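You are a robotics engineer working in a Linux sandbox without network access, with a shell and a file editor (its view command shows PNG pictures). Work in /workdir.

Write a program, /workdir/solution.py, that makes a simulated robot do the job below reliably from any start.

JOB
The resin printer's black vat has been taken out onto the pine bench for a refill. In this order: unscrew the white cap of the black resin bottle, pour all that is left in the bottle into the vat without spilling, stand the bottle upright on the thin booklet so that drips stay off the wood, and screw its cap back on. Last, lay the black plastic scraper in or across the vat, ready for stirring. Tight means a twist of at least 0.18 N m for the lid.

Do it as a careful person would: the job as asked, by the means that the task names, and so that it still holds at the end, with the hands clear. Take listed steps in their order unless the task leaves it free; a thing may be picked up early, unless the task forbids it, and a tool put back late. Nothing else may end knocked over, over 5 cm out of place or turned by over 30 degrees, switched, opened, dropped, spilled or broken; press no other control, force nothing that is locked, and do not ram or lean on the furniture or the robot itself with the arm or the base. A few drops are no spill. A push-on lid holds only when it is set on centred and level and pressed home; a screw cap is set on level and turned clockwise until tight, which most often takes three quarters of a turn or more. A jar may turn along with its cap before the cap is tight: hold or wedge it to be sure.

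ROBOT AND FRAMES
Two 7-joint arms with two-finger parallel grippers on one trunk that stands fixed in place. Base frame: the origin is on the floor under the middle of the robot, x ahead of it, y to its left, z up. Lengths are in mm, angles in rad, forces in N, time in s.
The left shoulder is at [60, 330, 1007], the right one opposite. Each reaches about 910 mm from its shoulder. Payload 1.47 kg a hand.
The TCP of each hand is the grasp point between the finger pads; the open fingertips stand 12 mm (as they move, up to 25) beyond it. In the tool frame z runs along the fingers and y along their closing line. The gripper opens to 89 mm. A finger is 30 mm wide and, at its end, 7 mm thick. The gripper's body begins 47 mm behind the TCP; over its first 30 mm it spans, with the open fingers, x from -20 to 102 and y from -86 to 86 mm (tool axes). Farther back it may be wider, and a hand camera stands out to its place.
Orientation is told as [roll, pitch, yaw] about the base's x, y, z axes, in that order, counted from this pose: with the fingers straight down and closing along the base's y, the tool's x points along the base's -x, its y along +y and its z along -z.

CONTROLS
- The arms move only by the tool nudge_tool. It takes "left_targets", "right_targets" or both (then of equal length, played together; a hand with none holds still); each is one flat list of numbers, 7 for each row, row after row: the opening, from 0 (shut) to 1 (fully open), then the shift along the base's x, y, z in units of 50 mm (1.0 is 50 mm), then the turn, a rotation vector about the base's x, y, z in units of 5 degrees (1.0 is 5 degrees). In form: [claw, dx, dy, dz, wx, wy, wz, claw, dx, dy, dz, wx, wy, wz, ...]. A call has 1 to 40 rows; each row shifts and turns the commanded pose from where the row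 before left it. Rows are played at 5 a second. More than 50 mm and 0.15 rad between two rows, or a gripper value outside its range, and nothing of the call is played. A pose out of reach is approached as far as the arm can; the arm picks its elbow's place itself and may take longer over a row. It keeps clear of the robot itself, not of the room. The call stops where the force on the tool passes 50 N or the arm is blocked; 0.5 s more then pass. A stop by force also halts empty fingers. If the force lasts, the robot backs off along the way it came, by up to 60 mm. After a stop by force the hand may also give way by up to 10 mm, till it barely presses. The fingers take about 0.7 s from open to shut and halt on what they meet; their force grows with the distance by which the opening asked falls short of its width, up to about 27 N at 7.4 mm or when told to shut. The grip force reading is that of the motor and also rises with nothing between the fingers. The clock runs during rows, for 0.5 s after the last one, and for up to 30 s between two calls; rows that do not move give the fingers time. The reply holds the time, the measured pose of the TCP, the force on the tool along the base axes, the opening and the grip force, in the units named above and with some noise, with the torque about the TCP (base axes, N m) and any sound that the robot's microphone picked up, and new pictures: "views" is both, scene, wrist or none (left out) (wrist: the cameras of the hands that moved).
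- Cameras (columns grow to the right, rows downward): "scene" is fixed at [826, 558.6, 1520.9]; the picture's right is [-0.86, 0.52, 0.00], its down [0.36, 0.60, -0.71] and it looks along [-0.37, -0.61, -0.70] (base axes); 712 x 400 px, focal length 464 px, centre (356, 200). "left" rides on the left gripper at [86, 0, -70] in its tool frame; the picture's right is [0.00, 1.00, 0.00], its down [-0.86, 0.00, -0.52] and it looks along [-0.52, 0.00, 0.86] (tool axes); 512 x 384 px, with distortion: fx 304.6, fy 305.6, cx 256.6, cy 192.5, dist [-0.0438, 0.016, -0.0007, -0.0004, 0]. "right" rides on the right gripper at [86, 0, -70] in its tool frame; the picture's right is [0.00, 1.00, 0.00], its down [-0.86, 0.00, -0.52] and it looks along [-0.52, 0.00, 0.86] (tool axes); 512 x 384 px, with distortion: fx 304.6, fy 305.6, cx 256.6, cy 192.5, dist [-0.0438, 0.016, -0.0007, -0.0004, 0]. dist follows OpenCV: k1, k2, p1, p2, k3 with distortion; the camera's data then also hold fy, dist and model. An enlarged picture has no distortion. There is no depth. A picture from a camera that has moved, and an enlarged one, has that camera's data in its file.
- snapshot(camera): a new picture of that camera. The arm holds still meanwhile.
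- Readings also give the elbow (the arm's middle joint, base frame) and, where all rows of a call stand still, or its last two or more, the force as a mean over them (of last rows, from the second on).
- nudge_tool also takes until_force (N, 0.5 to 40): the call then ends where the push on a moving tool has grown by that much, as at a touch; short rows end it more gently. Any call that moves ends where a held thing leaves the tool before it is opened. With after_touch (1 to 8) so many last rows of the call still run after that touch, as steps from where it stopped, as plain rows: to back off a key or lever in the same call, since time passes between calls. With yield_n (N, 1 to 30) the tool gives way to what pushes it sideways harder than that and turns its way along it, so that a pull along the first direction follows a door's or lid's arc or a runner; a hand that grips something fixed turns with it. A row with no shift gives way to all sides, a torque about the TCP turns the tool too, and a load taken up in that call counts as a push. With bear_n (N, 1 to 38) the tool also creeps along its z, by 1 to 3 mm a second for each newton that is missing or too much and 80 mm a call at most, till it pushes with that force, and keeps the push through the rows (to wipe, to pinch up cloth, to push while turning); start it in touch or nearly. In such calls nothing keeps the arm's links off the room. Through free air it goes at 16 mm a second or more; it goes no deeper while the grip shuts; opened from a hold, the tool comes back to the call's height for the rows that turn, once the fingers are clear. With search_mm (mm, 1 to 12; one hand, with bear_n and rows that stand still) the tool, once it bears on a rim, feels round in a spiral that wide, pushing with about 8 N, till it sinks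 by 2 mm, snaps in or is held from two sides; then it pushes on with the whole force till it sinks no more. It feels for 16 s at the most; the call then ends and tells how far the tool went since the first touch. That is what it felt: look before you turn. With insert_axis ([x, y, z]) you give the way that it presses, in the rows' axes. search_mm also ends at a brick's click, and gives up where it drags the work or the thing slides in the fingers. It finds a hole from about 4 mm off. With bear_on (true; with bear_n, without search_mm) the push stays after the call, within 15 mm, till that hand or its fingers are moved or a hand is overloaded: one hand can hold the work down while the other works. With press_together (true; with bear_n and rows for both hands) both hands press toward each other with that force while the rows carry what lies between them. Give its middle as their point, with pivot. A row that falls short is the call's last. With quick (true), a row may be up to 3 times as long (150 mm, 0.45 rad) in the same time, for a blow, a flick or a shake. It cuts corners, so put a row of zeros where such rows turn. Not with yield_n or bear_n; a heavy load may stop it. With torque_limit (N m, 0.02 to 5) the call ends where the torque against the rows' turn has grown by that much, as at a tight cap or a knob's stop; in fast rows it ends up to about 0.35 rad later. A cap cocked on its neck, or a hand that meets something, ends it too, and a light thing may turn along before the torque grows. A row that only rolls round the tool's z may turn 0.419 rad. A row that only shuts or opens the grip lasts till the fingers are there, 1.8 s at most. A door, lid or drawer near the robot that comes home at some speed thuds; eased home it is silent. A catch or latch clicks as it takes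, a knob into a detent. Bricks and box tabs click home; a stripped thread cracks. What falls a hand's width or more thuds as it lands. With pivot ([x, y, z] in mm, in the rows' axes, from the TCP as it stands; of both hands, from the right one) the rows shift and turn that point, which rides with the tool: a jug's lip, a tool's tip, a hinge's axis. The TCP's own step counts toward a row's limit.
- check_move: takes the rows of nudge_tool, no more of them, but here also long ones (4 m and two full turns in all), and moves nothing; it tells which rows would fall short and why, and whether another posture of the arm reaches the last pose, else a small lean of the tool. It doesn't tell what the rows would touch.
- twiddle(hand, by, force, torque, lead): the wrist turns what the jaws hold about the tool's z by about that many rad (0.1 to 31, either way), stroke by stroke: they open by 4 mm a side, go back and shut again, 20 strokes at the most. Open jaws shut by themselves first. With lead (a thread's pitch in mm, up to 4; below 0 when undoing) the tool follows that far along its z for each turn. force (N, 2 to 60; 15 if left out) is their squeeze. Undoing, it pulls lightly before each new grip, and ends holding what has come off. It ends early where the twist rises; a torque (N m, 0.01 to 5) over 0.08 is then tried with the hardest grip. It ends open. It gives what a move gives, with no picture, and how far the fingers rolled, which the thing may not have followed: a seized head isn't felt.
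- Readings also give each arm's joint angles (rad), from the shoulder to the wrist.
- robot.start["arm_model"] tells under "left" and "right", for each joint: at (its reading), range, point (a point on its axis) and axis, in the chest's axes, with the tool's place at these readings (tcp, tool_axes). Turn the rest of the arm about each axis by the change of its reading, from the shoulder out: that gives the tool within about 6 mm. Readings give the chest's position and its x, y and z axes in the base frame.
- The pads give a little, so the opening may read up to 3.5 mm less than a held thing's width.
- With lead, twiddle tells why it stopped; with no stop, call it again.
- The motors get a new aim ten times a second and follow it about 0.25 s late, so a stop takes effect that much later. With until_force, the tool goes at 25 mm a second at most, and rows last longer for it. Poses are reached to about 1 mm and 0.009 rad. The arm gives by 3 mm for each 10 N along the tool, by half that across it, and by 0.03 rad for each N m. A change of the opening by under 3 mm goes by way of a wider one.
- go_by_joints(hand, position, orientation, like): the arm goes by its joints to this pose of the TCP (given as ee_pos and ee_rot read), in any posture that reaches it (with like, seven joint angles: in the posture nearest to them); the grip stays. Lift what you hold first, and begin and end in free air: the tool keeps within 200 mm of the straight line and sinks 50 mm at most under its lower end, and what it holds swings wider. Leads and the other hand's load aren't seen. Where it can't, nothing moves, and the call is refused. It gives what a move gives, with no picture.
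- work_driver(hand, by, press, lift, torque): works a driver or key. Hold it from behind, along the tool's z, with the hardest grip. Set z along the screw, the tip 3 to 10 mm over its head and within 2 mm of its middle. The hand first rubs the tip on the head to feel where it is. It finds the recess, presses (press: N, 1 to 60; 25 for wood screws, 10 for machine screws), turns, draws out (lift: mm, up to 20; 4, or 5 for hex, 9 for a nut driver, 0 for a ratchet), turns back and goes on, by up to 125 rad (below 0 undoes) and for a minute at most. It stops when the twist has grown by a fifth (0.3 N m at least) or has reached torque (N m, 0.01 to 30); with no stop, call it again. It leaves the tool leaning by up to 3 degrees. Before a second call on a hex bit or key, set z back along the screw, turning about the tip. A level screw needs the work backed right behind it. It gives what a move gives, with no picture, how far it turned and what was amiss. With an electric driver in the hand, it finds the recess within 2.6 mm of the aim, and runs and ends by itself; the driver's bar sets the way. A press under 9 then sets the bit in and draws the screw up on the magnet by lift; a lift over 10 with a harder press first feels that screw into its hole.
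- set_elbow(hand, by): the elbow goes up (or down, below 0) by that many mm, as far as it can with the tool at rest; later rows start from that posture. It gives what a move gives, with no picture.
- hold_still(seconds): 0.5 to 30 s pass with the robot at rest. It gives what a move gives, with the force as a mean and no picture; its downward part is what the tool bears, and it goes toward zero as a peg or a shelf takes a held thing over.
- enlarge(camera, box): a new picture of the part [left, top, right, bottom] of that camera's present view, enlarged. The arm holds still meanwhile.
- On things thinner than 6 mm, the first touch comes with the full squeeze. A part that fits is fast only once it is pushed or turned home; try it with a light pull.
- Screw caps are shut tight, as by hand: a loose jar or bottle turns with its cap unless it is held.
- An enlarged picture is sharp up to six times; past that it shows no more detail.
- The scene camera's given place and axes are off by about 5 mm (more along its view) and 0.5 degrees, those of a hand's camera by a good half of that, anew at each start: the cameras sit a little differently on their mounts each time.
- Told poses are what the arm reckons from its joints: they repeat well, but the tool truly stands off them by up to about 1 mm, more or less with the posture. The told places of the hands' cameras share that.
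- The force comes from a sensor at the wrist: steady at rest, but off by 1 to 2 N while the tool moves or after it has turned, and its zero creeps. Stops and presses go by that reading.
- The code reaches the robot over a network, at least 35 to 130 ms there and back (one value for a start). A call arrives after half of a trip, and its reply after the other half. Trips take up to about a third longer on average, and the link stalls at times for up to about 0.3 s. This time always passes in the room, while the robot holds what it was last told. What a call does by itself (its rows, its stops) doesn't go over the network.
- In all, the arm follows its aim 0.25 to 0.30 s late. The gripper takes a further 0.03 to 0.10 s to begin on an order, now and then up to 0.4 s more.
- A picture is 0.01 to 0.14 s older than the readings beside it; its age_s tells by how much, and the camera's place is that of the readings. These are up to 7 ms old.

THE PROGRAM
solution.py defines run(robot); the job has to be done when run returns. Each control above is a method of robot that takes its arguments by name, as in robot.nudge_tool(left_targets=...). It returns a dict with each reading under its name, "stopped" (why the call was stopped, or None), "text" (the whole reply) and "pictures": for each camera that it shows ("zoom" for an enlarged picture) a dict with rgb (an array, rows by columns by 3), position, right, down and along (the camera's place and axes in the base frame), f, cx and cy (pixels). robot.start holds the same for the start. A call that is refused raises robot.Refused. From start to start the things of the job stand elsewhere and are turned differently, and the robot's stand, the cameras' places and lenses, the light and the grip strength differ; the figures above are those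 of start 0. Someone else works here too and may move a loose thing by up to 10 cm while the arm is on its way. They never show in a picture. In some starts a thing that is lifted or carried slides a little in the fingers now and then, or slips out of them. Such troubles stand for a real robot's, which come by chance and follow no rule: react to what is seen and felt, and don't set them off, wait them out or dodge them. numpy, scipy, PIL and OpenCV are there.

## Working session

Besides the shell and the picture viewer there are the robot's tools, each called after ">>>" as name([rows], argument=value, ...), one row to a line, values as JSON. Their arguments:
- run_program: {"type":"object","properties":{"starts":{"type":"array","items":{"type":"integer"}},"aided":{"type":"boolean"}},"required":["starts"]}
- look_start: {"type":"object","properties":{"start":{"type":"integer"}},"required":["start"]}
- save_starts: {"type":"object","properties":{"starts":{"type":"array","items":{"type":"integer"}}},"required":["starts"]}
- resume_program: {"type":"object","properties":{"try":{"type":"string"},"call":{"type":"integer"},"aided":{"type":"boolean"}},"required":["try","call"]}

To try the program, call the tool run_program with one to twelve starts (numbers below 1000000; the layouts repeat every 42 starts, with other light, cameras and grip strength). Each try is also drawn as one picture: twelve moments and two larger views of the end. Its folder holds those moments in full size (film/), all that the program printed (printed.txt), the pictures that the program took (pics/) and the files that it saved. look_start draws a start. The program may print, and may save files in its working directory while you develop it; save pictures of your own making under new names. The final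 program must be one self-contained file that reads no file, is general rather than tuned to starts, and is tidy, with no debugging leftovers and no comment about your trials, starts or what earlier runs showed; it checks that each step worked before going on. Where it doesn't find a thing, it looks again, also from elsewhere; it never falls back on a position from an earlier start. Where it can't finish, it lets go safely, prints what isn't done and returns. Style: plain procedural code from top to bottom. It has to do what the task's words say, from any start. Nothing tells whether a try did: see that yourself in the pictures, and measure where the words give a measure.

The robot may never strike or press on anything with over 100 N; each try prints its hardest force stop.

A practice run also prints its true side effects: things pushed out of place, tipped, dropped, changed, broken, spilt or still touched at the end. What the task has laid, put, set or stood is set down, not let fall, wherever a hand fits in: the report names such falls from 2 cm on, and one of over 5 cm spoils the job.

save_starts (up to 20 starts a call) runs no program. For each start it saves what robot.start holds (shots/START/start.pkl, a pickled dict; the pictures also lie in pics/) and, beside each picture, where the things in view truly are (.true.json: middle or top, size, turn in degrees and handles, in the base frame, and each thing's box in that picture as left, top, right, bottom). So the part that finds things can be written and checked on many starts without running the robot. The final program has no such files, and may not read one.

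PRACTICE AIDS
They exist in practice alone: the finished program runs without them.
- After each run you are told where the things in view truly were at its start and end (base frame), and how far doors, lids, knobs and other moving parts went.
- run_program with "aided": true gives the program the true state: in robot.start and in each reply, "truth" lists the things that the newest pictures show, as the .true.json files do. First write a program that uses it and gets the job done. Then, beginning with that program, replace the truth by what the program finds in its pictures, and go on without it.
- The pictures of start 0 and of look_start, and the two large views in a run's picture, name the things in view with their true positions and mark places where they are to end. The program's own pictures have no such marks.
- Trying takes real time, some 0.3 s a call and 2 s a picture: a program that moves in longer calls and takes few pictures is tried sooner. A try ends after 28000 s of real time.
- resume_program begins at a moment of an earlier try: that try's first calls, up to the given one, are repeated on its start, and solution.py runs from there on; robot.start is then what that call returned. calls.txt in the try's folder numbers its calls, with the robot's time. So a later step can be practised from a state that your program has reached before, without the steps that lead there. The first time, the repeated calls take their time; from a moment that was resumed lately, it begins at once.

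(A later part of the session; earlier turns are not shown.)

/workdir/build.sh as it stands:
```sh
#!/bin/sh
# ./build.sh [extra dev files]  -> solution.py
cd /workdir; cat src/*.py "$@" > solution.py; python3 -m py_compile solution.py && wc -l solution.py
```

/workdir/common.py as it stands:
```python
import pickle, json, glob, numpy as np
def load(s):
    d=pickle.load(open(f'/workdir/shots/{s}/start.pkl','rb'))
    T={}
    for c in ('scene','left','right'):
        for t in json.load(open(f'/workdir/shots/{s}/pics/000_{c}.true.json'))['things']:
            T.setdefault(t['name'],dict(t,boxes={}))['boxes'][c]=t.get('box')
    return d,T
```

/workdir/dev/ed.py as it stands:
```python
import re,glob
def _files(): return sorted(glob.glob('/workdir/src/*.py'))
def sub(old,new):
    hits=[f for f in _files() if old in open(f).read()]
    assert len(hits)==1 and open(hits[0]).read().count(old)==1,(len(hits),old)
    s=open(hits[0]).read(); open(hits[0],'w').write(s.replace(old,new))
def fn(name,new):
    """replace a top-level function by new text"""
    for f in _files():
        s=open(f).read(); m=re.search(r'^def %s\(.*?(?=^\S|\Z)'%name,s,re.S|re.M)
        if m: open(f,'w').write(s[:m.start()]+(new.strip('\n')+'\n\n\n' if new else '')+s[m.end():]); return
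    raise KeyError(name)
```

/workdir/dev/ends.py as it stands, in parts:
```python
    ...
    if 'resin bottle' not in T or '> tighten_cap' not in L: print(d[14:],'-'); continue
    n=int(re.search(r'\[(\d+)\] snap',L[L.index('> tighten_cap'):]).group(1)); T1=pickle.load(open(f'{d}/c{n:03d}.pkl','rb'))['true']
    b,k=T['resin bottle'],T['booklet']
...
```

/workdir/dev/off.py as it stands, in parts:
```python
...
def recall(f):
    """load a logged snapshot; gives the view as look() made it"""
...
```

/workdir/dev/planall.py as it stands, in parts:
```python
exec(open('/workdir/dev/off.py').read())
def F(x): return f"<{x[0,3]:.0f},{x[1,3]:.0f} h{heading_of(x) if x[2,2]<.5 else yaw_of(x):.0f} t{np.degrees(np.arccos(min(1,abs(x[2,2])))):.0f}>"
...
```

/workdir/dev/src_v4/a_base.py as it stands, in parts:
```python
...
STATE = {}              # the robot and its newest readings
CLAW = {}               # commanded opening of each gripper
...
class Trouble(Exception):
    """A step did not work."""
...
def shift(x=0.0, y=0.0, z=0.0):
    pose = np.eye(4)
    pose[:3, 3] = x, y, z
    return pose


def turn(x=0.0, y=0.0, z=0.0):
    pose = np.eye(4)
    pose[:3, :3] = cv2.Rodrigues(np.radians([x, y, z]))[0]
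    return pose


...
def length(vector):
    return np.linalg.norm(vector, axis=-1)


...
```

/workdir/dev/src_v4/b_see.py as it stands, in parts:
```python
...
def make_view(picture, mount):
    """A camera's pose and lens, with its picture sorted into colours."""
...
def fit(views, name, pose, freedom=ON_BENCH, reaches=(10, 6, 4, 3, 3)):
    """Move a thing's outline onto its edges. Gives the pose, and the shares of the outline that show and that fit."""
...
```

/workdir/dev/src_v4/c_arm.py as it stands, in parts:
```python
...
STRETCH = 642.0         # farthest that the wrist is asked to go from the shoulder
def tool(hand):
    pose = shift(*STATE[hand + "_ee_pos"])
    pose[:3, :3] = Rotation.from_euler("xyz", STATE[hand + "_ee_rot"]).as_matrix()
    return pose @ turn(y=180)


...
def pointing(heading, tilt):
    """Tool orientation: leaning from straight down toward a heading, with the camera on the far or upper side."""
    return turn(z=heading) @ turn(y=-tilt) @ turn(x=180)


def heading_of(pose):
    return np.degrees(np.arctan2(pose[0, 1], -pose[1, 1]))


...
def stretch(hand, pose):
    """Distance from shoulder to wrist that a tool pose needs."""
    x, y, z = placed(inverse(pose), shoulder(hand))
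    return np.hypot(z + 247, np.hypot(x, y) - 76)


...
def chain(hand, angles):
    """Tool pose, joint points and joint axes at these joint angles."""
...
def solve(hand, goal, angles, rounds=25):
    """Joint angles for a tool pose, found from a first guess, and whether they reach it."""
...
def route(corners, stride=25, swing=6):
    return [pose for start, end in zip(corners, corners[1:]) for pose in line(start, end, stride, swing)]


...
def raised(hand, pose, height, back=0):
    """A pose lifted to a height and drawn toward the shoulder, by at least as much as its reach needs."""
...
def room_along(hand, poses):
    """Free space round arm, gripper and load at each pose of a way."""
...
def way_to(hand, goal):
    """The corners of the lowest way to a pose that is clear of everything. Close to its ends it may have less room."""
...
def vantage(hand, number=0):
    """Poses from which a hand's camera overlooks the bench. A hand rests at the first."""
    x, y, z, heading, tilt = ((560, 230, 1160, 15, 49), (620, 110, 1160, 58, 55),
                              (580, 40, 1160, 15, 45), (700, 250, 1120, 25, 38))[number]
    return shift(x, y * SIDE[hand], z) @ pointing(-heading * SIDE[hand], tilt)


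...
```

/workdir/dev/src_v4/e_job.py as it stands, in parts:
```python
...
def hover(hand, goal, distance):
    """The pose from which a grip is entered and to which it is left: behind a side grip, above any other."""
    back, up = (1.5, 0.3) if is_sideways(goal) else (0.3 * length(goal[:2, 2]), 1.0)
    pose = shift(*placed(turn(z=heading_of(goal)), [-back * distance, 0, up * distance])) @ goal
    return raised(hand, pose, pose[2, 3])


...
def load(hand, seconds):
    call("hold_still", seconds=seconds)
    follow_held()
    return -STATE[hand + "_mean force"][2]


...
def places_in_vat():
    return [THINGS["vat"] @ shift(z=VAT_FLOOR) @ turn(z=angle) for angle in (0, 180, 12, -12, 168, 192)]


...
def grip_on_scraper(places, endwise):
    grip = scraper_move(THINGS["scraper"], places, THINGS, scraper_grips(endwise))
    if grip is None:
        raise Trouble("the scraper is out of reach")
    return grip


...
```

>>> run_program(starts=[30,31,32,33,34,35,36,37,38,39,40,41])

```text
start 30: the program ran to its end; ended at 510 s after 311 calls; force stops 0; side effects: none; picture: runs/033_start30/film.png
truly, at the start (base frame, mm): resin bottle middle [738.0, 246.0, 859.0], turned -124.0 degrees; resin vat middle [620.0, 50.0, 795.0], turned 90.0 degrees; booklet middle [718.0, -185.0, 782.0], turned 174.0 degrees; plastic scraper middle [846.0, -79.0, 786.0], turned -94.0 degrees
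truly, at the end (base frame, mm): resin bottle middle [714.0, -178.0, 863.0], turned -156.0 degrees; resin vat middle [620.0, 50.0, 795.0], turned 90.0 degrees; booklet middle [715.0, -185.0, 782.0], turned 174.0 degrees; plastic scraper middle [618.0, 54.0, 793.0], turned -89.0 degrees; lid middle [714.0, -178.0, 938.0], turned -148.0 degrees; tile case front clasp middle [806.0, 493.0, 966.0], turned to -0.0 degrees (shut 0.0, open 60.0); plywood card middle [737.0, 372.0, 806.0], turned 1.0 degrees; plywood card middle [740.0, 373.0, 802.0], turned 1.0 degrees; plywood card middle [740.0, 373.0, 798.0], turned -1.0 degrees; wash and cure station door middle [951.0, 52.0, 1127.0], turned to 0.0 degrees (shut 0.0, open 110.0); plywood card middle [740.0, 374.0, 794.0], turned 0.0 degrees; wooden tile middle [762.0, 543.0, 938.0], turned -8.0 degrees; plywood card middle [737.0, 372.0, 790.0], turned -1.0 degrees; plywood card middle [738.0, 371.0, 786.0], turned 0.0 degrees; plywood card middle [740.0, 372.0, 782.0], turned 1.0 degrees
truly, parts that move: tile case front clasp turns from 0 (shut) to 60 (open) degrees: -0 at the start, -0 to -0 on the way, -0 at the end; wash and cure station door turns from 0 (shut) to 110 (open) degrees: 0 at the start, 0 to 0 on the way, 0 at the end; wash and cure station power switch turns from -7 (shut) to 7 (open) degrees: -7 at the start, -7 to -7 on the way, -7 at the end; wash and cure station start button slides from 0 (shut) to 3 (open) mm: -0 at the start, -0 to -0 on the way, -0 at the end; wash and cure station mode dial turns from 0 (shut) to 70 (open) degrees: -0 at the start, -0 to -0 on the way, -0 at the end; resin printer print button slides from 0 (shut) to 3 (open) mm: -0 at the start, -0 to -0 on the way, -0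 at the end

start 31: the program ran to its end; ended at 472 s after 278 calls; force stops 0; side effects: none; picture: runs/033_start31/film.png
truly, at the start (base frame, mm): resin bottle middle [743.0, 202.0, 859.0], turned -26.0 degrees; resin vat middle [640.0, 11.0, 795.0], turned 68.0 degrees; booklet middle [670.0, -190.0, 782.0], turned 0.0 degrees; plastic scraper middle [852.0, -118.0, 786.0], turned 132.0 degrees
truly, at the end (base frame, mm): resin bottle middle [658.0, -186.0, 863.0], turned -78.0 degrees; resin vat middle [640.0, 11.0, 795.0], turned 68.0 degrees; booklet middle [666.0, -189.0, 782.0], turned -1.0 degrees; plastic scraper middle [639.0, 8.0, 793.0], turned 68.0 degrees; lid middle [658.0, -186.0, 938.0], turned -70.0 degrees; tile case front clasp middle [806.0, 493.0, 966.0], turned to -0.0 degrees (shut 0.0, open 60.0); plywood card middle [737.0, 372.0, 806.0], turned 1.0 degrees; plywood card middle [740.0, 373.0, 802.0], turned 1.0 degrees; plywood card middle [740.0, 373.0, 798.0], turned -1.0 degrees; wash and cure station door middle [951.0, 52.0, 1127.0], turned to 0.0 degrees (shut 0.0, open 110.0); plywood card middle [740.0, 374.0, 794.0], turned 0.0 degrees; wooden tile middle [762.0, 543.0, 938.0], turned -8.0 degrees; plywood card middle [737.0, 372.0, 790.0], turned -1.0 degrees; plywood card middle [738.0, 371.0, 786.0], turned 0.0 degrees; plywood card middle [740.0, 372.0, 782.0], turned 1.0 degrees
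truly, parts that move: tile case front clasp turns from 0 (shut) to 60 (open) degrees: -0 at the start, -0 to -0 on the way, -0 at the end; wash and cure station door turns from 0 (shut) to 110 (open) degrees: 0 at the start, 0 to 0 on the way, 0 at the end; wash and cure station mode dial turns from 0 (shut) to 70 (open) degrees: -0 at the start, -0 to -0 on the way, -0 at the end; wash and cure station start button slides from 0 (shut) to 3 (open) mm: -0 at the start, -0 to -0 on the way, -0 at the end; wash and cure station power switch turns from -7 (shut) to 7 (open) degrees: -7 at the start, -7 to -7 on the way, -7 at the end; resin printer print button slides from 0 (shut) to 3 (open) mm: -0 at the start, -0 to -0 on the way, -0 at the end

start 32: the program ran to its end; ended at 505 s after 284 calls; force stops 0; side effects: none; picture: runs/033_start32/film.png
truly, at the start (base frame, mm): resin bottle middle [652.0, 245.0, 859.0], turned 172.0 degrees; resin vat middle [670.0, 50.0, 795.0], turned 90.0 degrees; booklet middle [900.0, -211.0, 782.0], turned -71.0 degrees; plastic scraper middle [826.0, -55.0, 786.0], turned 0.0 degrees; lid middle [652.0, 245.0, 933.0], turned 172.0 degrees
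truly, at the end (base frame, mm): resin bottle middle [898.0, -215.0, 863.0], turned 118.0 degrees; resin vat middle [670.0, 50.0, 795.0], turned 90.0 degrees; booklet middle [898.0, -211.0, 782.0], turned -72.0 degrees; plastic scraper middle [671.0, 52.0, 793.0], turned 90.0 degrees; lid middle [898.0, -215.0, 938.0], turned 121.0 degrees; plywood card middle [787.0, 372.0, 806.0], turned 1.0 degrees; plywood card middle [790.0, 373.0, 802.0], turned 1.0 degrees
truly, parts that move: wash and cure station door turns from 0 (shut) to 110 (open) degrees: 0 at the start, 0 to 0 on the way, 0 at the end; wash and cure station mode dial turns from 0 (shut) to 70 (open) degrees: -0 at the start, -0 to -0 on the way, -0 at the end; wash and cure station start button slides from 0 (shut) to 3 (open) mm: -0 at the start, -0 to -0 on the way, -0 at the end; tile case front clasp turns from 0 (shut) to 60 (open) degrees: -0 at the start, -0 to -0 on the way, -0 at the end; wash and cure station power switch turns from -7 (shut) to 7 (open) degrees: -7 at the start, -7 to -7 on the way, -7 at the end; resin printer print button slides from 0 (shut) to 3 (open) mm: -0 at the start, -0 to -0 on the way, -0 at the end
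seat cap: the cap slipped in the right hand

start 33: the program ran to its end; ended at 467 s after 250 calls; force stops 0; side effects: none; picture: runs/033_start33/film.png
truly, at the start (base frame, mm): resin bottle middle [727.0, 167.0, 859.0], turned -154.0 degrees; resin vat middle [670.0, 0.0, 795.0], turned 90.0 degrees; booklet middle [699.0, -237.0, 782.0], turned 3.0 degrees; plastic scraper middle [848.0, -219.0, 786.0], turned 105.0 degrees
truly, at the end (base frame, mm): resin bottle middle [695.0, -235.0, 863.0], turned 157.0 degrees; resin vat middle [670.0, 0.0, 795.0], turned 90.0 degrees; booklet middle [696.0, -236.0, 782.0], turned 1.0 degrees; plastic scraper middle [846.0, -226.0, 786.0], turned 140.0 degrees; lid middle [695.0, -235.0, 938.0], turned 163.0 degrees; tile case front clasp middle [856.0, 443.0, 966.0], turned to -0.0 degrees (shut 0.0, open 60.0); wooden tile middle [812.0, 493.0, 938.0], turned -8.0 degrees; plywood card middle [787.0, 322.0, 806.0], turned 1.0 degrees; plywood card middle [790.0, 323.0, 802.0], turned 1.0 degrees; plywood card middle [790.0, 323.0, 798.0], turned -1.0 degrees; plywood card middle [790.0, 324.0, 794.0], turned 0.0 degrees; plywood card middle [787.0, 322.0, 790.0], turned -1.0 degrees; plywood card middle [788.0, 321.0, 786.0], turned 0.0 degrees
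truly, parts that move: tile case front clasp turns from 0 (shut) to 60 (open) degrees: -0 at the start, -0 to -0 on the way, -0 at the end; wash and cure station door turns from 0 (shut) to 110 (open) degrees: 0 at the start, 0 to 0 on the way, 0 at the end; wash and cure station power switch turns from -7 (shut) to 7 (open) degrees: -7 at the start, -7 to -7 on the way, -7 at the end; wash and cure station start button slides from 0 (shut) to 3 (open) mm: -0 at the start, -0 to -0 on the way, -0 at the end; wash and cure station mode dial turns from 0 (shut) to 70 (open) degrees: -0 at the start, -0 to -0 on the way, -0 at the end; resin printer print button slides from 0 (shut) to 3 (open) mm: -0 at the start, -0 to -0 on the way, -0 at the end
scraper into vat: the right hand did not arrive (out of reach)
scraper into vat: no clear way for the right hand
scraper into vat: no clear way for the right hand
scraper into vat: no clear way for the right hand
scraper into vat: no clear way for the right hand
rest: no clear way for the right hand
Not done: lay the scraper in the vat; check the result

start 34: the program ran to its end; ended at 546 s after 314 calls; force stops 0; side effects: none; picture: runs/033_start34/film.png
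truly, at the start (base frame, mm): resin bottle middle [718.0, 262.0, 859.0], turned 103.0 degrees; resin vat middle [620.0, 100.0, 795.0], turned 90.0 degrees; booklet middle [663.0, -88.0, 782.0], turned 169.0 degrees; plastic scraper middle [823.0, -34.0, 786.0], turned 6.0 degrees; lid middle [718.0, 262.0, 933.0], turned 103.0 degrees
truly, at the end (base frame, mm): resin bottle middle [650.0, -89.0, 863.0], turned 58.0 degrees; resin vat middle [620.0, 100.0, 795.0], turned 90.0 degrees; booklet middle [660.0, -88.0, 782.0], turned 168.0 degrees; plastic scraper middle [620.0, 98.0, 793.0], turned 91.0 degrees; lid middle [650.0, -89.0, 938.0], turned 59.0 degrees; wash and cure station door middle [951.0, 102.0, 1127.0], turned to 0.0 degrees (shut 0.0, open 110.0); plywood card middle [737.0, 422.0, 806.0], turned 1.0 degrees; plywood card middle [740.0, 423.0, 802.0], turned 1.0 degrees; plywood card middle [740.0, 423.0, 798.0], turned -1.0 degrees
truly, parts that move: wash and cure station door turns from 0 (shut) to 110 (open) degrees: 0 at the start, 0 to 0 on the way, 0 at the end; wash and cure station power switch turns from -7 (shut) to 7 (open) degrees: -7 at the start, -7 to -7 on the way, -7 at the end; wash and cure station start button slides from 0 (shut) to 3 (open) mm: -0 at the start, -0 to -0 on the way, -0 at the end; wash and cure station mode dial turns from 0 (shut) to 70 (open) degrees: -0 at the start, -0 to -0 on the way, -0 at the end; resin printer print button slides from 0 (shut) to 3 (open) mm: -0 at the start, -0 to -0 on the way, -0 at the end; tile case front clasp turns from 0 (shut) to 60 (open) degrees: -0 at the start, -0 to -0 on the way, -0 at the end

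start 35: the program ran to its end; ended at 515 s after 300 calls; force stops 0; side effects: none; picture: runs/033_start35/film.png
truly, at the start (base frame, mm): resin bottle middle [810.0, 266.0, 859.0], turned -142.0 degrees; resin vat middle [620.0, 100.0, 795.0], turned 90.0 degrees; booklet middle [883.0, -118.0, 782.0], turned -90.0 degrees; plastic scraper middle [813.0, 41.0, 786.0], turned 162.0 degrees
truly, at the end (base frame, mm): resin bottle middle [885.0, -119.0, 863.0], turned 169.0 degrees; resin vat middle [620.0, 100.0, 795.0], turned 90.0 degrees; booklet middle [881.0, -118.0, 782.0], turned -91.0 degrees; plastic scraper middle [619.0, 99.0, 793.0], turned 90.0 degrees; lid middle [885.0, -119.0, 938.0], turned 172.0 degrees; wash and cure station door middle [951.0, 102.0, 1127.0], turned to 0.0 degrees (shut 0.0, open 110.0); plywood card middle [737.0, 422.0, 806.0], turned 1.0 degrees; plywood card middle [740.0, 423.0, 802.0], turned 1.0 degrees; plywood card middle [740.0, 423.0, 798.0], turned -1.0 degrees
truly, parts that move: wash and cure station door turns from 0 (shut) to 110 (open) degrees: 0 at the start, 0 to 0 on the way, 0 at the end; wash and cure station mode dial turns from 0 (shut) to 70 (open) degrees: -0 at the start, -0 to -0 on the way, -0 at the end; resin printer print button slides from 0 (shut) to 3 (open) mm: -0 at the start, -0 to -0 on the way, -0 at the end; wash and cure station start button slides from 0 (shut) to 3 (open) mm: -0 at the start, -0 to -0 on the way, -0 at the end; wash and cure station power switch turns from -7 (shut) to 7 (open) degrees: -7 at the start, -7 to -7 on the way, -7 at the end; tile case front clasp turns from 0 (shut) to 60 (open) degrees: -0 at the start, -0 to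 -0 on the way, -0 at the end

start 36: the program ran to its end; ended at 483 s after 275 calls; force stops 0; side effects: none; picture: runs/033_start36/film.png
truly, at the start (base frame, mm): resin bottle middle [702.0, 148.0, 859.0], turned -179.0 degrees; resin vat middle [578.0, -44.0, 795.0], turned -105.0 degrees; booklet middle [630.0, -259.0, 782.0], turned 49.0 degrees; plastic scraper middle [841.0, -206.0, 786.0], turned 5.0 degrees; pipe reducer middle [662.0, 672.0, 842.0], turned 0.0 degrees; wooden tile middle [719.0, 541.0, 938.0], turned -8.0 degrees; wooden tile middle [712.0, 493.0, 938.0], turned -8.0 degrees; clear offcut box lid middle [745.0, 525.0, 920.0], turned -4.0 degrees; clear tile case lid middle [765.0, 510.0, 973.0], turned -8.0 degrees; wood block middle [685.0, 555.0, 810.0], turned -6.0 degrees; wooden tile middle [768.0, 534.0, 938.0], turned -8.0 degrees; clear tile case middle [765.0, 510.0, 946.0], turned -8.0 degrees; wooden tile middle [762.0, 486.0, 938.0], turned -8.0 degrees; wood block middle [685.0, 495.0, 817.0], turned -3.0 degrees; tile case front clasp middle [756.0, 443.0, 966.0], turned to -0.0 degrees (shut 0.0, open 60.0); clear offcut box middle [741.0, 525.0, 847.0], turned -4.0 degrees
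truly, at the end (base frame, mm): resin bottle middle [616.0, -258.0, 863.0], turned 105.0 degrees; resin vat middle [578.0, -44.0, 795.0], turned -105.0 degrees; booklet middle [627.0, -260.0, 782.0], turned 48.0 degrees; plastic scraper middle [579.0, -43.0, 793.0], turned 74.0 degrees; lid middle [616.0, -258.0, 938.0], turned 113.0 degrees; tile case front clasp middle [756.0, 443.0, 966.0], turned to -0.0 degrees (shut 0.0, open 60.0); wooden tile middle [712.0, 493.0, 938.0], turned -8.0 degrees; plywood card middle [687.0, 322.0, 806.0], turned 1.0 degrees; plywood card middle [690.0, 323.0, 802.0], turned 1.0 degrees; wooden tile middle [762.0, 486.0, 938.0], turned -8.0 degrees; clear tile case lid middle [765.0, 510.0, 973.0], turned -8.0 degrees; plywood card middle [690.0, 323.0, 798.0], turned -1.0 degrees; plywood card middle [690.0, 324.0, 794.0], turned 0.0 degrees; plywood card middle [687.0, 322.0, 790.0], turned -1.0 degrees; plywood card middle [688.0, 321.0, 786.0], turned 0.0 degrees; plywood card middle [690.0, 322.0, 782.0], turned 1.0 degrees
truly, parts that move: tile case front clasp turns from 0 (shut) to 60 (open) degrees: -0 at the start, -0 to -0 on the way, -0 at the end; wash and cure station door turns from 0 (shut) to 110 (open) degrees: 0 at the start, 0 to 0 on the way, 0 at the end; wash and cure station mode dial turns from 0 (shut) to 70 (open) degrees: -0 at the start, -0 to -0 on the way, -0 at the end; wash and cure station power switch turns from -7 (shut) to 7 (open) degrees: -7 at the start, -7 to -7 on the way, -7 at the end; wash and cure station start button slides from 0 (shut) to 3 (open) mm: -0 at the start, -0 to -0 on the way, -0 at the end; resin printer print button slides from 0 (shut) to 3 (open) mm: -0 at the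 start, -0 to -0 on the way, -0 at the end

start 37: the program ran to its end; ended at 517 s after 284 calls; force stops 0; side effects: none; picture: runs/033_start37/film.png
truly, at the start (base frame, mm): resin bottle middle [774.0, 199.0, 859.0], turned 113.0 degrees; resin vat middle [670.0, 0.0, 795.0], turned 90.0 degrees; booklet middle [875.0, -248.0, 782.0], turned -93.0 degrees; plastic scraper middle [865.0, -59.0, 786.0], turned 43.0 degrees
truly, at the end (base frame, mm): resin bottle middle [876.0, -246.0, 863.0], turned 67.0 degrees; resin vat middle [670.0, 0.0, 795.0], turned 90.0 degrees; booklet middle [873.0, -248.0, 782.0], turned -94.0 degrees; plastic scraper middle [667.0, 6.0, 793.0], turned 90.0 degrees; lid middle [876.0, -246.0, 938.0], turned 76.0 degrees; tile case front clasp middle [856.0, 443.0, 966.0], turned to -0.0 degrees (shut 0.0, open 60.0); wooden tile middle [812.0, 493.0, 938.0], turned -8.0 degrees; plywood card middle [787.0, 322.0, 806.0], turned 1.0 degrees; plywood card middle [790.0, 323.0, 802.0], turned 1.0 degrees; plywood card middle [790.0, 323.0, 798.0], turned -1.0 degrees; plywood card middle [790.0, 324.0, 794.0], turned 0.0 degrees; plywood card middle [787.0, 322.0, 790.0], turned -1.0 degrees; plywood card middle [788.0, 321.0, 786.0], turned 0.0 degrees
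truly, parts that move: wash and cure station door turns from 0 (shut) to 110 (open) degrees: 0 at the start, 0 to 0 on the way, 0 at the end; tile case front clasp turns from 0 (shut) to 60 (open) degrees: -0 at the start, -0 to -0 on the way, -0 at the end; wash and cure station mode dial turns from 0 (shut) to 70 (open) degrees: -0 at the start, -0 to -0 on the way, -0 at the end; wash and cure station start button slides from 0 (shut) to 3 (open) mm: -0 at the start, -0 to -0 on the way, -0 at the end; wash and cure station power switch turns from -7 (shut) to 7 (open) degrees: -7 at the start, -7 to -7 on the way, -7 at the end; resin printer print button slides from 0 (shut) to 3 (open) mm: -0 at the start, -0 to -0 on the way, -0 at the end

start 38: the program ran to its end; ended at 489 s after 276 calls; force stops 0; side effects: none; picture: runs/033_start38/film.png
truly, at the start (base frame, mm): resin bottle middle [749.0, 105.0, 859.0], turned -82.0 degrees; resin vat middle [620.0, 50.0, 795.0], turned 90.0 degrees; booklet middle [639.0, -152.0, 782.0], turned 99.0 degrees; plastic scraper middle [824.0, -164.0, 786.0], turned 26.0 degrees; lid middle [749.0, 105.0, 933.0], turned -82.0 degrees
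truly, at the end (base frame, mm): resin bottle middle [629.0, -151.0, 863.0], turned -136.0 degrees; resin vat middle [620.0, 50.0, 795.0], turned 90.0 degrees; booklet middle [635.0, -152.0, 782.0], turned 98.0 degrees; plastic scraper middle [619.0, 53.0, 793.0], turned 90.0 degrees; lid middle [629.0, -151.0, 938.0], turned -126.0 degrees; tile case front clasp middle [806.0, 493.0, 966.0], turned to -0.0 degrees (shut 0.0, open 60.0); plywood card middle [737.0, 372.0, 806.0], turned 1.0 degrees; plywood card middle [740.0, 373.0, 802.0], turned 1.0 degrees; plywood card middle [740.0, 373.0, 798.0], turned -1.0 degrees; wash and cure station door middle [951.0, 52.0, 1127.0], turned to 0.0 degrees (shut 0.0, open 110.0); plywood card middle [740.0, 374.0, 794.0], turned 0.0 degrees; wooden tile middle [762.0, 543.0, 938.0], turned -8.0 degrees; plywood card middle [737.0, 372.0, 790.0], turned -1.0 degrees; plywood card middle [738.0, 371.0, 786.0], turned 0.0 degrees; plywood card middle [740.0, 372.0, 782.0], turned 1.0 degrees
truly, parts that move: tile case front clasp turns from 0 (shut) to 60 (open) degrees: -0 at the start, -0 to -0 on the way, -0 at the end; wash and cure station door turns from 0 (shut) to 110 (open) degrees: 0 at the start, 0 to 0 on the way, 0 at the end; wash and cure station start button slides from 0 (shut) to 3 (open) mm: -0 at the start, -0 to -0 on the way, -0 at the end; wash and cure station power switch turns from -7 (shut) to 7 (open) degrees: -7 at the start, -7 to -7 on the way, -7 at the end; wash and cure station mode dial turns from 0 (shut) to 70 (open) degrees: -0 at the start, -0 to -0 on the way, -0 at the end; resin printer print button slides from 0 (shut) to 3 (open) mm: -0 at the start, -0 to -0 on the way, -0 at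 the end

start 39: the program ran to its end; ended at 526 s after 304 calls; force stops 0; side effects: none; picture: runs/033_start39/film.png
truly, at the start (base frame, mm): resin bottle middle [793.0, 136.0, 859.0], turned 99.0 degrees; resin vat middle [670.0, 50.0, 795.0], turned 90.0 degrees; booklet middle [896.0, -210.0, 782.0], turned 151.0 degrees; plastic scraper middle [870.0, -24.0, 786.0], turned -164.0 degrees
truly, at the end (base frame, mm): resin bottle middle [893.0, -212.0, 863.0], turned 46.0 degrees; resin vat middle [656.0, 56.0, 795.0], turned 95.0 degrees; booklet middle [895.0, -210.0, 782.0], turned 150.0 degrees; plastic scraper middle [656.0, 57.0, 793.0], turned -86.0 degrees; lid middle [893.0, -212.0, 938.0], turned 56.0 degrees; tile case front clasp middle [856.0, 493.0, 966.0], turned to -0.0 degrees (shut 0.0, open 60.0); plywood card middle [787.0, 372.0, 806.0], turned 1.0 degrees; plywood card middle [790.0, 373.0, 802.0], turned 1.0 degrees
truly, parts that move: tile case front clasp turns from 0 (shut) to 60 (open) degrees: -0 at the start, -0 to -0 on the way, -0 at the end; wash and cure station door turns from 0 (shut) to 110 (open) degrees: 0 at the start, 0 to 0 on the way, 0 at the end; wash and cure station mode dial turns from 0 (shut) to 70 (open) degrees: -0 at the start, -0 to -0 on the way, -0 at the end; wash and cure station start button slides from 0 (shut) to 3 (open) mm: -0 at the start, -0 to -0 on the way, -0 at the end; wash and cure station power switch turns from -7 (shut) to 7 (open) degrees: -7 at the start, -7 to -7 on the way, -7 at the end

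start 40: the program ran to its end; ended at 539 s after 317 calls; force stops 0; side effects: none; picture: runs/033_start40/film.png
truly, at the start (base frame, mm): resin bottle middle [754.0, 208.0, 859.0], turned -15.0 degrees; resin vat middle [642.0, 55.0, 795.0], turned -164.0 degrees; booklet middle [685.0, -211.0, 782.0], turned -107.0 degrees; plastic scraper middle [890.0, -202.0, 786.0], turned -92.0 degrees
truly, at the end (base frame, mm): resin bottle middle [682.0, -207.0, 863.0], turned -79.0 degrees; resin vat middle [642.0, 55.0, 795.0], turned -164.0 degrees; booklet middle [682.0, -210.0, 782.0], turned -109.0 degrees; plastic scraper middle [639.0, 50.0, 793.0], turned -164.0 degrees; lid middle [682.0, -207.0, 938.0], turned -75.0 degrees; plywood card middle [737.0, 372.0, 806.0], turned 1.0 degrees; plywood card middle [740.0, 373.0, 802.0], turned 1.0 degrees; plywood card middle [740.0, 373.0, 798.0], turned -1.0 degrees; wash and cure station door middle [951.0, 52.0, 1127.0], turned to 0.0 degrees (shut 0.0, open 110.0); plywood card middle [740.0, 374.0, 794.0], turned 0.0 degrees; plywood card middle [737.0, 372.0, 790.0], turned -1.0 degrees; plywood card middle [738.0, 371.0, 786.0], turned 0.0 degrees; plywood card middle [740.0, 372.0, 782.0], turned 1.0 degrees
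truly, parts that move: tile case front clasp turns from 0 (shut) to 60 (open) degrees: -0 at the start, -0 to -0 on the way, -0 at the end; wash and cure station door turns from 0 (shut) to 110 (open) degrees: 0 at the start, 0 to 0 on the way, 0 at the end; wash and cure station power switch turns from -7 (shut) to 7 (open) degrees: -7 at the start, -7 to -7 on the way, -7 at the end; wash and cure station start button slides from 0 (shut) to 3 (open) mm: -0 at the start, -0 to -0 on the way, -0 at the end; wash and cure station mode dial turns from 0 (shut) to 70 (open) degrees: -0 at the start, -0 to -0 on the way, -0 at the end; filament dryer heat dial turns from 0 (shut) to 120 (open) degrees: 0 at the start, 0 to 0 on the way, 0 at the end; resin printer print button slides from 0 (shut) to 3 (open) mm: -0 at the start, -0 to -0 on the way, -0 at the end

start 41: the program ran to its end; ended at 459 s after 250 calls; force stops 0; side effects: none; picture: runs/033_start41/film.png
truly, at the start (base frame, mm): resin bottle middle [628.0, 250.0, 859.0], turned 90.0 degrees; resin vat middle [654.0, 96.0, 795.0], turned 5.0 degrees; booklet middle [742.0, -207.0, 782.0], turned 36.0 degrees; plastic scraper middle [776.0, -55.0, 786.0], turned 0.0 degrees
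truly, at the end (base frame, mm): resin bottle middle [741.0, -203.0, 863.0], turned 37.0 degrees; resin vat middle [654.0, 96.0, 795.0], turned 5.0 degrees; booklet middle [740.0, -206.0, 782.0], turned 35.0 degrees; plastic scraper middle [655.0, 98.0, 793.0], turned 6.0 degrees; lid middle [741.0, -203.0, 938.0], turned 44.0 degrees; tile case front clasp middle [806.0, 493.0, 966.0], turned to -0.0 degrees (shut 0.0, open 60.0); plywood card middle [737.0, 372.0, 806.0], turned 1.0 degrees; plywood card middle [740.0, 373.0, 802.0], turned 1.0 degrees; plywood card middle [740.0, 373.0, 798.0], turned -1.0 degrees; wash and cure station door middle [951.0, 52.0, 1127.0], turned to 0.0 degrees (shut 0.0, open 110.0); plywood card middle [740.0, 374.0, 794.0], turned 0.0 degrees; plywood card middle [737.0, 372.0, 790.0], turned -1.0 degrees; plywood card middle [738.0, 371.0, 786.0], turned 0.0 degrees; plywood card middle [740.0, 372.0, 782.0], turned 1.0 degrees
truly, parts that move: tile case front clasp turns from 0 (shut) to 60 (open) degrees: -0 at the start, -0 to -0 on the way, -0 at the end; wash and cure station door turns from 0 (shut) to 110 (open) degrees: 0 at the start, 0 to 0 on the way, 0 at the end; wash and cure station mode dial turns from 0 (shut) to 70 (open) degrees: -0 at the start, -0 to -0 on the way, -0 at the end; wash and cure station start button slides from 0 (shut) to 3 (open) mm: -0 at the start, -0 to -0 on the way, -0 at the end; wash and cure station power switch turns from -7 (shut) to 7 (open) degrees: -7 at the start, -7 to -7 on the way, -7 at the end; resin printer print button slides from 0 (shut) to 3 (open) mm: -0 at the start, -0 to -0 on the way, -0 at the end
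```

```bash
cd /workdir; ./build.sh dev/hook.py
```

```text
1628 solution.py
```

>>> run_program(starts=[33,39], aided=true)

```text
start 33: the program ran to its end; ended at 501 s after 268 calls; force stops 0; side effects: none; picture: runs/034_start33/film.png
truly, at the start (base frame, mm): resin bottle middle [727.0, 167.0, 859.0], turned -154.0 degrees; resin vat middle [670.0, 0.0, 795.0], turned 90.0 degrees; booklet middle [699.0, -237.0, 782.0], turned 3.0 degrees; plastic scraper middle [848.0, -219.0, 786.0], turned 105.0 degrees
truly, at the end (base frame, mm): resin bottle middle [694.0, -235.0, 863.0], turned 161.0 degrees; resin vat middle [670.0, 0.0, 795.0], turned 90.0 degrees; booklet middle [696.0, -236.0, 782.0], turned 1.0 degrees; plastic scraper middle [847.0, -226.0, 786.0], turned 140.0 degrees; lid middle [694.0, -235.0, 938.0], turned 166.0 degrees; tile case front clasp middle [856.0, 443.0, 966.0], turned to -0.0 degrees (shut 0.0, open 60.0); wooden tile middle [812.0, 493.0, 938.0], turned -8.0 degrees; plywood card middle [787.0, 322.0, 806.0], turned 1.0 degrees; plywood card middle [790.0, 323.0, 802.0], turned 1.0 degrees; plywood card middle [790.0, 323.0, 798.0], turned -1.0 degrees; plywood card middle [790.0, 324.0, 794.0], turned 0.0 degrees; plywood card middle [787.0, 322.0, 790.0], turned -1.0 degrees; plywood card middle [788.0, 321.0, 786.0], turned 0.0 degrees
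truly, parts that move: tile case front clasp turns from 0 (shut) to 60 (open) degrees: -0 at the start, -0 to -0 on the way, -0 at the end; wash and cure station door turns from 0 (shut) to 110 (open) degrees: 0 at the start, 0 to 0 on the way, 0 at the end; wash and cure station power switch turns from -7 (shut) to 7 (open) degrees: -7 at the start, -7 to -7 on the way, -7 at the end; wash and cure station start button slides from 0 (shut) to 3 (open) mm: -0 at the start, -0 to -0 on the way, -0 at the end; wash and cure station mode dial turns from 0 (shut) to 70 (open) degrees: -0 at the start, -0 to -0 on the way, -0 at the end; resin printer print button slides from 0 (shut) to 3 (open) mm: -0 at the start, -0 to -0 on the way, -0 at the end
scraper into vat: the right hand did not arrive (out of reach)
scraper into vat: the right hand did not arrive (out of reach)
scraper into vat: the right hand did not arrive (out of reach)
scraper into vat: the right hand did not arrive (out of reach)
scraper into vat: no clear way for the right hand
rest: no clear way for the right hand
Not done: lay the scraper in the vat; check the result
calls 268 time 501.3

start 39: the program ran to its end; ended at 525 s after 308 calls; force stops 0; side effects: none; picture: runs/034_start39/film.png
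truly, at the start (base frame, mm): resin bottle middle [793.0, 136.0, 859.0], turned 99.0 degrees; resin vat middle [670.0, 50.0, 795.0], turned 90.0 degrees; booklet middle [896.0, -210.0, 782.0], turned 151.0 degrees; plastic scraper middle [870.0, -24.0, 786.0], turned -164.0 degrees
truly, at the end (base frame, mm): resin bottle middle [895.0, -214.0, 863.0], turned 58.0 degrees; resin vat middle [670.0, 50.0, 795.0], turned 90.0 degrees; booklet middle [894.0, -210.0, 782.0], turned 150.0 degrees; plastic scraper middle [669.0, 49.0, 793.0], turned -90.0 degrees; lid middle [895.0, -214.0, 938.0], turned 73.0 degrees; tile case front clasp middle [856.0, 493.0, 966.0], turned to -0.0 degrees (shut 0.0, open 60.0); plywood card middle [787.0, 372.0, 806.0], turned 1.0 degrees; plywood card middle [790.0, 373.0, 802.0], turned 1.0 degrees
truly, parts that move: tile case front clasp turns from 0 (shut) to 60 (open) degrees: -0 at the start, -0 to -0 on the way, -0 at the end; wash and cure station door turns from 0 (shut) to 110 (open) degrees: 0 at the start, 0 to 0 on the way, 0 at the end; wash and cure station mode dial turns from 0 (shut) to 70 (open) degrees: -0 at the start, -0 to -0 on the way, -0 at the end; wash and cure station start button slides from 0 (shut) to 3 (open) mm: -0 at the start, -0 to -0 on the way, -0 at the end; wash and cure station power switch turns from -7 (shut) to 7 (open) degrees: -7 at the start, -7 to -7 on the way, -7 at the end
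park cap: the bottle slid in the right hand
calls 308 time 524.0
```

View /workdir/runs/033_start33/film.png

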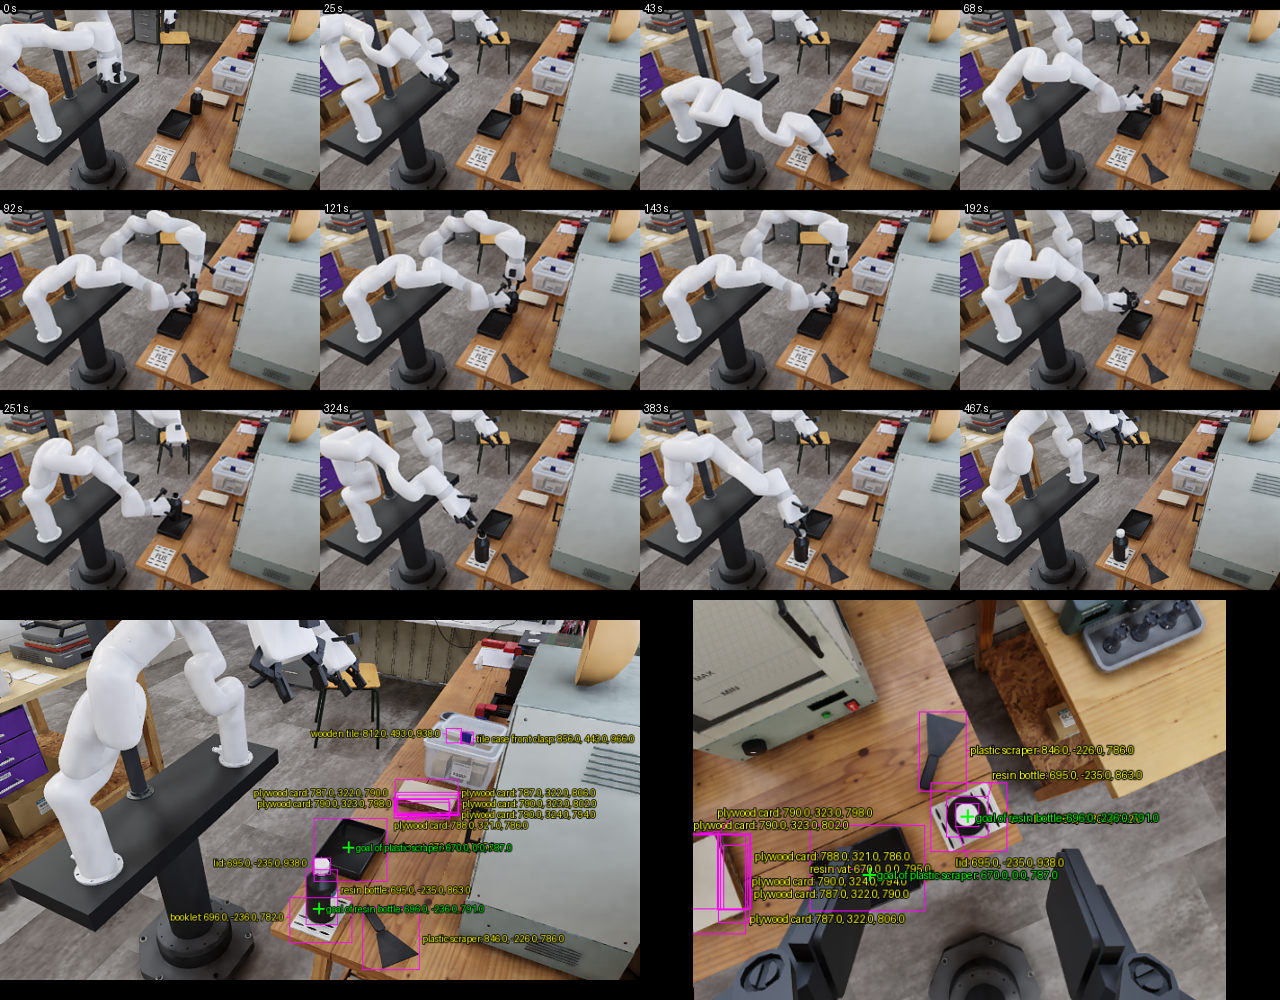

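```bash
cd /workdir; sed -n '/> scraper_into_vat/,$p' runs/034_start33/log.txt | grep -v "snap\|< fit\|< search\|locate\|< True" | sed 's/ T\[[^]]*\]//; s/ F\[[^]]*\]//; s/  */ /g' | cut -c1-130 | head -24; ./ctx 034_start39 "slid in" 8 3; cat > /tmp/a.py <<'E'
exec(open('/workdir/dev/off.py').read())
import glob,re
L=open('/workdir/runs/034_start33/log.txt').read(); n=int(re.findall(r'\[(\d+)\] snap',L[L.index('> scraper_into_vat'):])[1])
v=recall(f'034_start33/{n}'); CLAW['right']=70/89
h,g,gap,_=grip_on_scraper(places_in_vat(),False); goal=hover(h,g,70); start=tool(h); print(g[:3,3],goal[:3,3],heading_of(g),g[2,2],stretch(h,g))
level = max(start[2, 3], goal[2, 3])
for lift, back in [(None, 0), *itertools.product((0, 70, 180), (0, 70))]:
    over = [] if lift is None else [raised(h, pose, level + lift, back) for pose in (start, goal)]
    poses = np.array([start] + route([start, *over, goal], 20, 10)); rooms = room_along(h, poses)
    print(lift,back,[(p[:3,3].round(),round(stretch(h,p))) for p in over[1:]],rooms[-12:].round())
E
python3 /tmp/a.py
```

```text
> scraper_into_vat
 > find bottle vat scraper
 > make_scraper_handy
 > take scraper _
 [249] t462 nudg r <560,-230,1160 h15 t49> w70.5 q[-0.1 -0.4 0.3 2.3 0.4 0.5 -0.4] 
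 > travel right <810,-195,880 h-40 t30>
 [250] t466 nudg r <652,-220,1338 h-24 t36> w70.5 q[ 0.2 0.5 0.5 0.4 -0.8 1.8 0.7] 
 !! travel Trouble('the right hand did not arrive (out of reach)')
> recover
> scraper_into_vat
 > travel right <560,-230,1160 h15 t49>
 [251] t469 nudg r <559,-231,1161 h15 t49> w70.5 q[-0.2 -0.5 0.4 2.3 0.5 0.5 -0.4] 
 [252] t470 go_b r <560,-230,1160 h15 t49> w70.5 q[-0.2 -0.5 0.4 2.3 0.5 0.5 -0.4] 
 > find bottle vat scraper
 > make_scraper_handy
 > take scraper _
 [255] t473 nudg r <560,-230,1160 h15 t49> w70.5 q[-0.2 -0.5 0.4 2.3 0.5 0.5 -0.4] 
 > travel right <810,-195,880 h-40 t30>
 [256] t478 nudg r <652,-220,1338 h-24 t36> w70.5 q[ 0.2 0.6 0.6 0.4 -0.8 1.8 0.7] 
 !! travel Trouble('the right hand did not arrive (out of reach)')
> recover
> scraper_into_vat
 > travel right <560,-230,1160 h15 t49>
 [257] t481 nudg r <560,-230,1160 h15 t49> w70.5 q[-0.3 -0.5 0.4 2.3 0.6 0.5 -0.5] 
 [83] t134 r <716,224,888 h55 t80> F[-0.6,-0.3,1.4] w69.2 
 < 20 bottle <717,225,779 h9 t1> ERR [ 0.8 1.3 -1.1] [-106.9 0.2 21.1]
 [85] t135 r <716,224,888 h55 t80> F[0.2,0.5,1.0] w69.2 stopped in row 3 force
 [86] t136 r <716,224,888 h55 t80> F[0.05,0.01,0.08] w88.8 
 !! carry Trouble('the bottle slid in the right hand')
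> recover
[ 817.   -200.52  810.28] [ 808.99 -193.73  880.28] -40.27943347302872 -0.8660254037844387 621.8527874691624
None 0 [] [72. 55. 40. 25. 11.  1.  0.  2.  1.  1.  3.  5.]
0 0 [(array([ 735., -207., 1160.]), 643)] [115.  97.  80.  64.  50.  41.  37.  36.  22.   9.   9.   5.]
0 70 [(array([ 734., -207., 1160.]), 642)] [115.  97.  80.  64.  50.  41.  37.  36.  22.   9.   9.   5.]
70 0 [(array([ 691., -215., 1230.]), 648)] [112.  94.  76.  59.  44.  34.  31.  31.  21.   6.   9.   5.]
70 70 [(array([ 684., -216., 1230.]), 643)] [112.  94.  75.  58.  43.  32.  30.  29.  21.   6.   8.   5.]
180 0 [(array([ 691., -215., 1340.]), 723)] [121. 102.  84.  68.  53.  43.  39.  36.  23.   9.  10.   5.]
180 70 [(array([ 622., -228., 1340.]), 677)] [112.  93.  75.  57.  40.  28.  27.  26.  21.   4.   8.   5.]
```

```bash
cd /workdir; grep -B3 "no clear way" runs/034_start33/log.txt | head -3 | cut -c1-100; grep "nudg r <6[0-9]*,-2[0-9]*,13" runs/034_start33/log.txt | tail -1 | sed 's/ F\[.*w70/ /' | cut -c1-130; cat >> /tmp/a.py <<'E'
print('---')
P=shift(652,-220,1338)@pointing(-24,36)
for q0 in ([0.2,0.5,0.5,0.4,-0.8,1.8,0.7],[0.2,0.6,0.9,0.38,-1.1,1.8,0.7]):
    q=np.array(q0); P=chain('right',q)[0]; STATE['right_joint angles']=q; STATE['right_ee_pos']=P[:3,3]; STATE['right_ee_rot']=Rotation.from_matrix((P@turn(y=180))[:3,:3]).as_euler('xyz')
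    poses=[P]+route([P,vantage('right')],20,10); print(room_along('right',poses).round())
    for p in poses: q=solve('right',p,q,4)[0]
    print(q, np.array(STATE['arm_model']['right']['range'])[3])
E
python3 /tmp/a.py | sed -n '/---/,$p'
```

```text
> recover
> scraper_into_vat
 > travel right <560,-230,1160 h15 t49>
   [268] t501 nudg r <651,-220,1340 h-24 t36> .5 q[ 0.2  0.6  0.6  0.4 -0.9  1.8  0.7]  
---
[323. 331. 339. 339. 323. 307. 291. 276. 260. 245. 231. 217.]
[-0.09 -0.45  0.25  2.3   0.39  0.44 -0.35] [-0.05  3.16]
[298. 307. 302. 298. 294. 290. 277. 264. 251. 239. 228. 217.]
[-1.8   0.79  2.26  2.23 -1.05  0.74  0.65] [-0.05  3.16]
```

```bash
cd /workdir; cat > /tmp/e.py <<'E'
exec(open('/workdir/dev/ed.py').read())
fn('way_to','''def way_to(hand, goal):
    """The corners of the lowest way to a pose that is clear of everything. Close to its ends it may have less room."""
    start, ways = tool(hand), []
    level = max(start[2, 3], goal[2, 3])
    for lift, back in [(None, 0), *itertools.product((0, 15, 35, 70, 120, 180), (0, 70))]:
        over = [] if lift is None else [raised(hand, pose, level + lift, back) for pose in (start, goal)]
        if any(stretch(hand, pose) > STRETCH + 4 for pose in over):
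            continue
        poses = np.array([start] + route([start, *over, goal], 20, 10))
        rooms = room_along(hand, poses)
        wanted = np.minimum(*[rooms[end] - 1 + 0.2 * length(poses[:, :3, 3] - poses[end, :3, 3]) for end in (0, -1)])
        spare = (rooms - np.minimum(wanted, 14)).min()
        if rooms[1:].min() > 0 or rooms[0] <= 0:
            ways.append((spare - 0.02 * (lift or 0), [*over, goal]))
            if spare >= 0:
                break
    if not ways:
        raise Trouble(f"no clear way for the {hand} hand")
    return max(ways, key=lambda way: way[0])[1]
''')
E
python3 /tmp/e.py; ls runs/033_start39/pics | grep png | sed -n '18,36p' | tr '\n' ' '; sed -n '78,100p' runs/033_start39/calls.txt | tr '\n' ';'
```

```text
041_left.png 054_right.png 057_right.png 059_right.png 061_right.png 063_right.png 066_right.png 068_right.png 069_right.png 070_right.png 103_right.png 105_right.png 108_right.png 110_right.png 113_left.png 121_right.png 122_left.png 123_left.png 125_right.png 78 121.4 s nudge_tool;79 124.6 s nudge_tool;80 126.0 s nudge_tool;81 127.3 s nudge_tool;82 132.3 s nudge_tool;83 133.6 s nudge_tool;84 133.7 s snapshot;85 135.9 s nudge_tool;86 136.0 s snapshot;87 144.1 s nudge_tool;88 144.2 s snapshot;89 145.5 s nudge_tool;90 145.6 s snapshot;91 153.7 s nudge_tool;92 153.8 s snapshot;93 155.0 s nudge_tool;94 158.0 s nudge_tool;95 159.4 s nudge_tool;96 161.6 s nudge_tool;97 165.5 s nudge_tool;98 166.4 s go_by_joints;99 166.5 s snapshot;100 166.6 s snapshot;
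```

```bash
cd /workdir; python3 - <<'E'
import cv2,numpy as np
ims=[cv2.resize(cv2.imread(f'runs/033_start39/pics/{n}_right.png'),(340,255)) for n in('070','103','105')]
cv2.imwrite('/tmp/m.png',np.hstack(ims))
E
```

```text
(no output)
```

View /tmp/m.png

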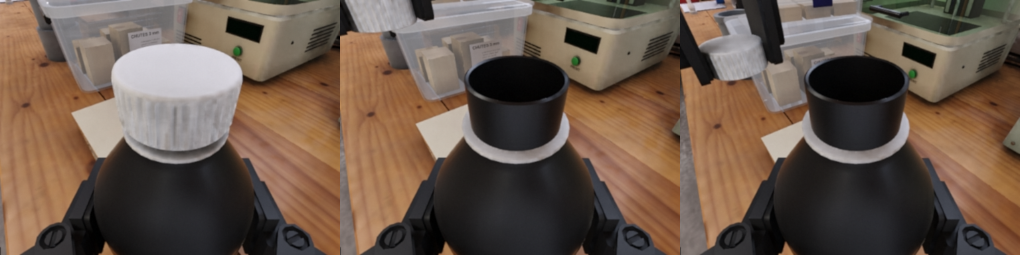

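```bash
cd /workdir; cat > /tmp/a.py <<'E'
exec(open('/workdir/dev/off.py').read())
import json
for f in sorted(glob.glob('/workdir/runs/033_start39/pics/*_[lr]*.png')):
    j=json.load(open(f[:-3]+'json')); j=j.get('camera',j) if isinstance(j.get('camera'),dict) else j; j['rgb']=cv2.imread(f)[...,::-1].copy()
    v=make_view(j,np.eye(4)); r=[fit([v],'vat',P,(4,4,0,0,0,1),(4,3,3)) for P in (shift(670,50,780)@turn(z=90),shift(656,56,780)@turn(z=95))]
    if r[0][1]>.4 and max(r[0][2],r[1][2])>.3: print(f[-13:-4].strip('/'),'old' if r[0][2]>r[1][2] else 'NEW',end='; ')
E
python3 /tmp/a.py; ls runs/033_start39/pics | grep png | sed -n '36,70p' | sed 's/.png//' | tr '\n' ' '
```

```text
000_left old; 000_right old; 007_right old; 010_right old; 012_left old; 014_left old; 018_left old; 020_left old; 023_left old; 025_left old; 027_left old; 029_left old; 032_left old; 034_left old; 036_left old; 039_left old; 041_left old; 122_left old; 123_left old; 127_left old; 155_left old; 163_left old; 170_left old; 176_right old; 177_left old; 282_right old; 283_left old; 284_right old; 285_left old; 286_right old; 287_left old; 323_right old; 325_right NEW; 326_right NEW; 327_left NEW; 328_right NEW; 329_left NEW; 331_right NEW; 332_right NEW; 333_left NEW; 341_right NEW; 342_left NEW; 343_right NEW; 344_left NEW; 125_right 127_left 129_right 133_right 136_right 140_right 143_right 149_right 151_right 155_left 157_right 160_right 162_right 163_left 168_right 169_right 170_left 176_right 177_left 181_right 183_right 185_right 187_right 189_right 191_right 193_right 195_right 198_right 199_right 206_right 214_right 222_right 229_right 237_right 246_right 
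```

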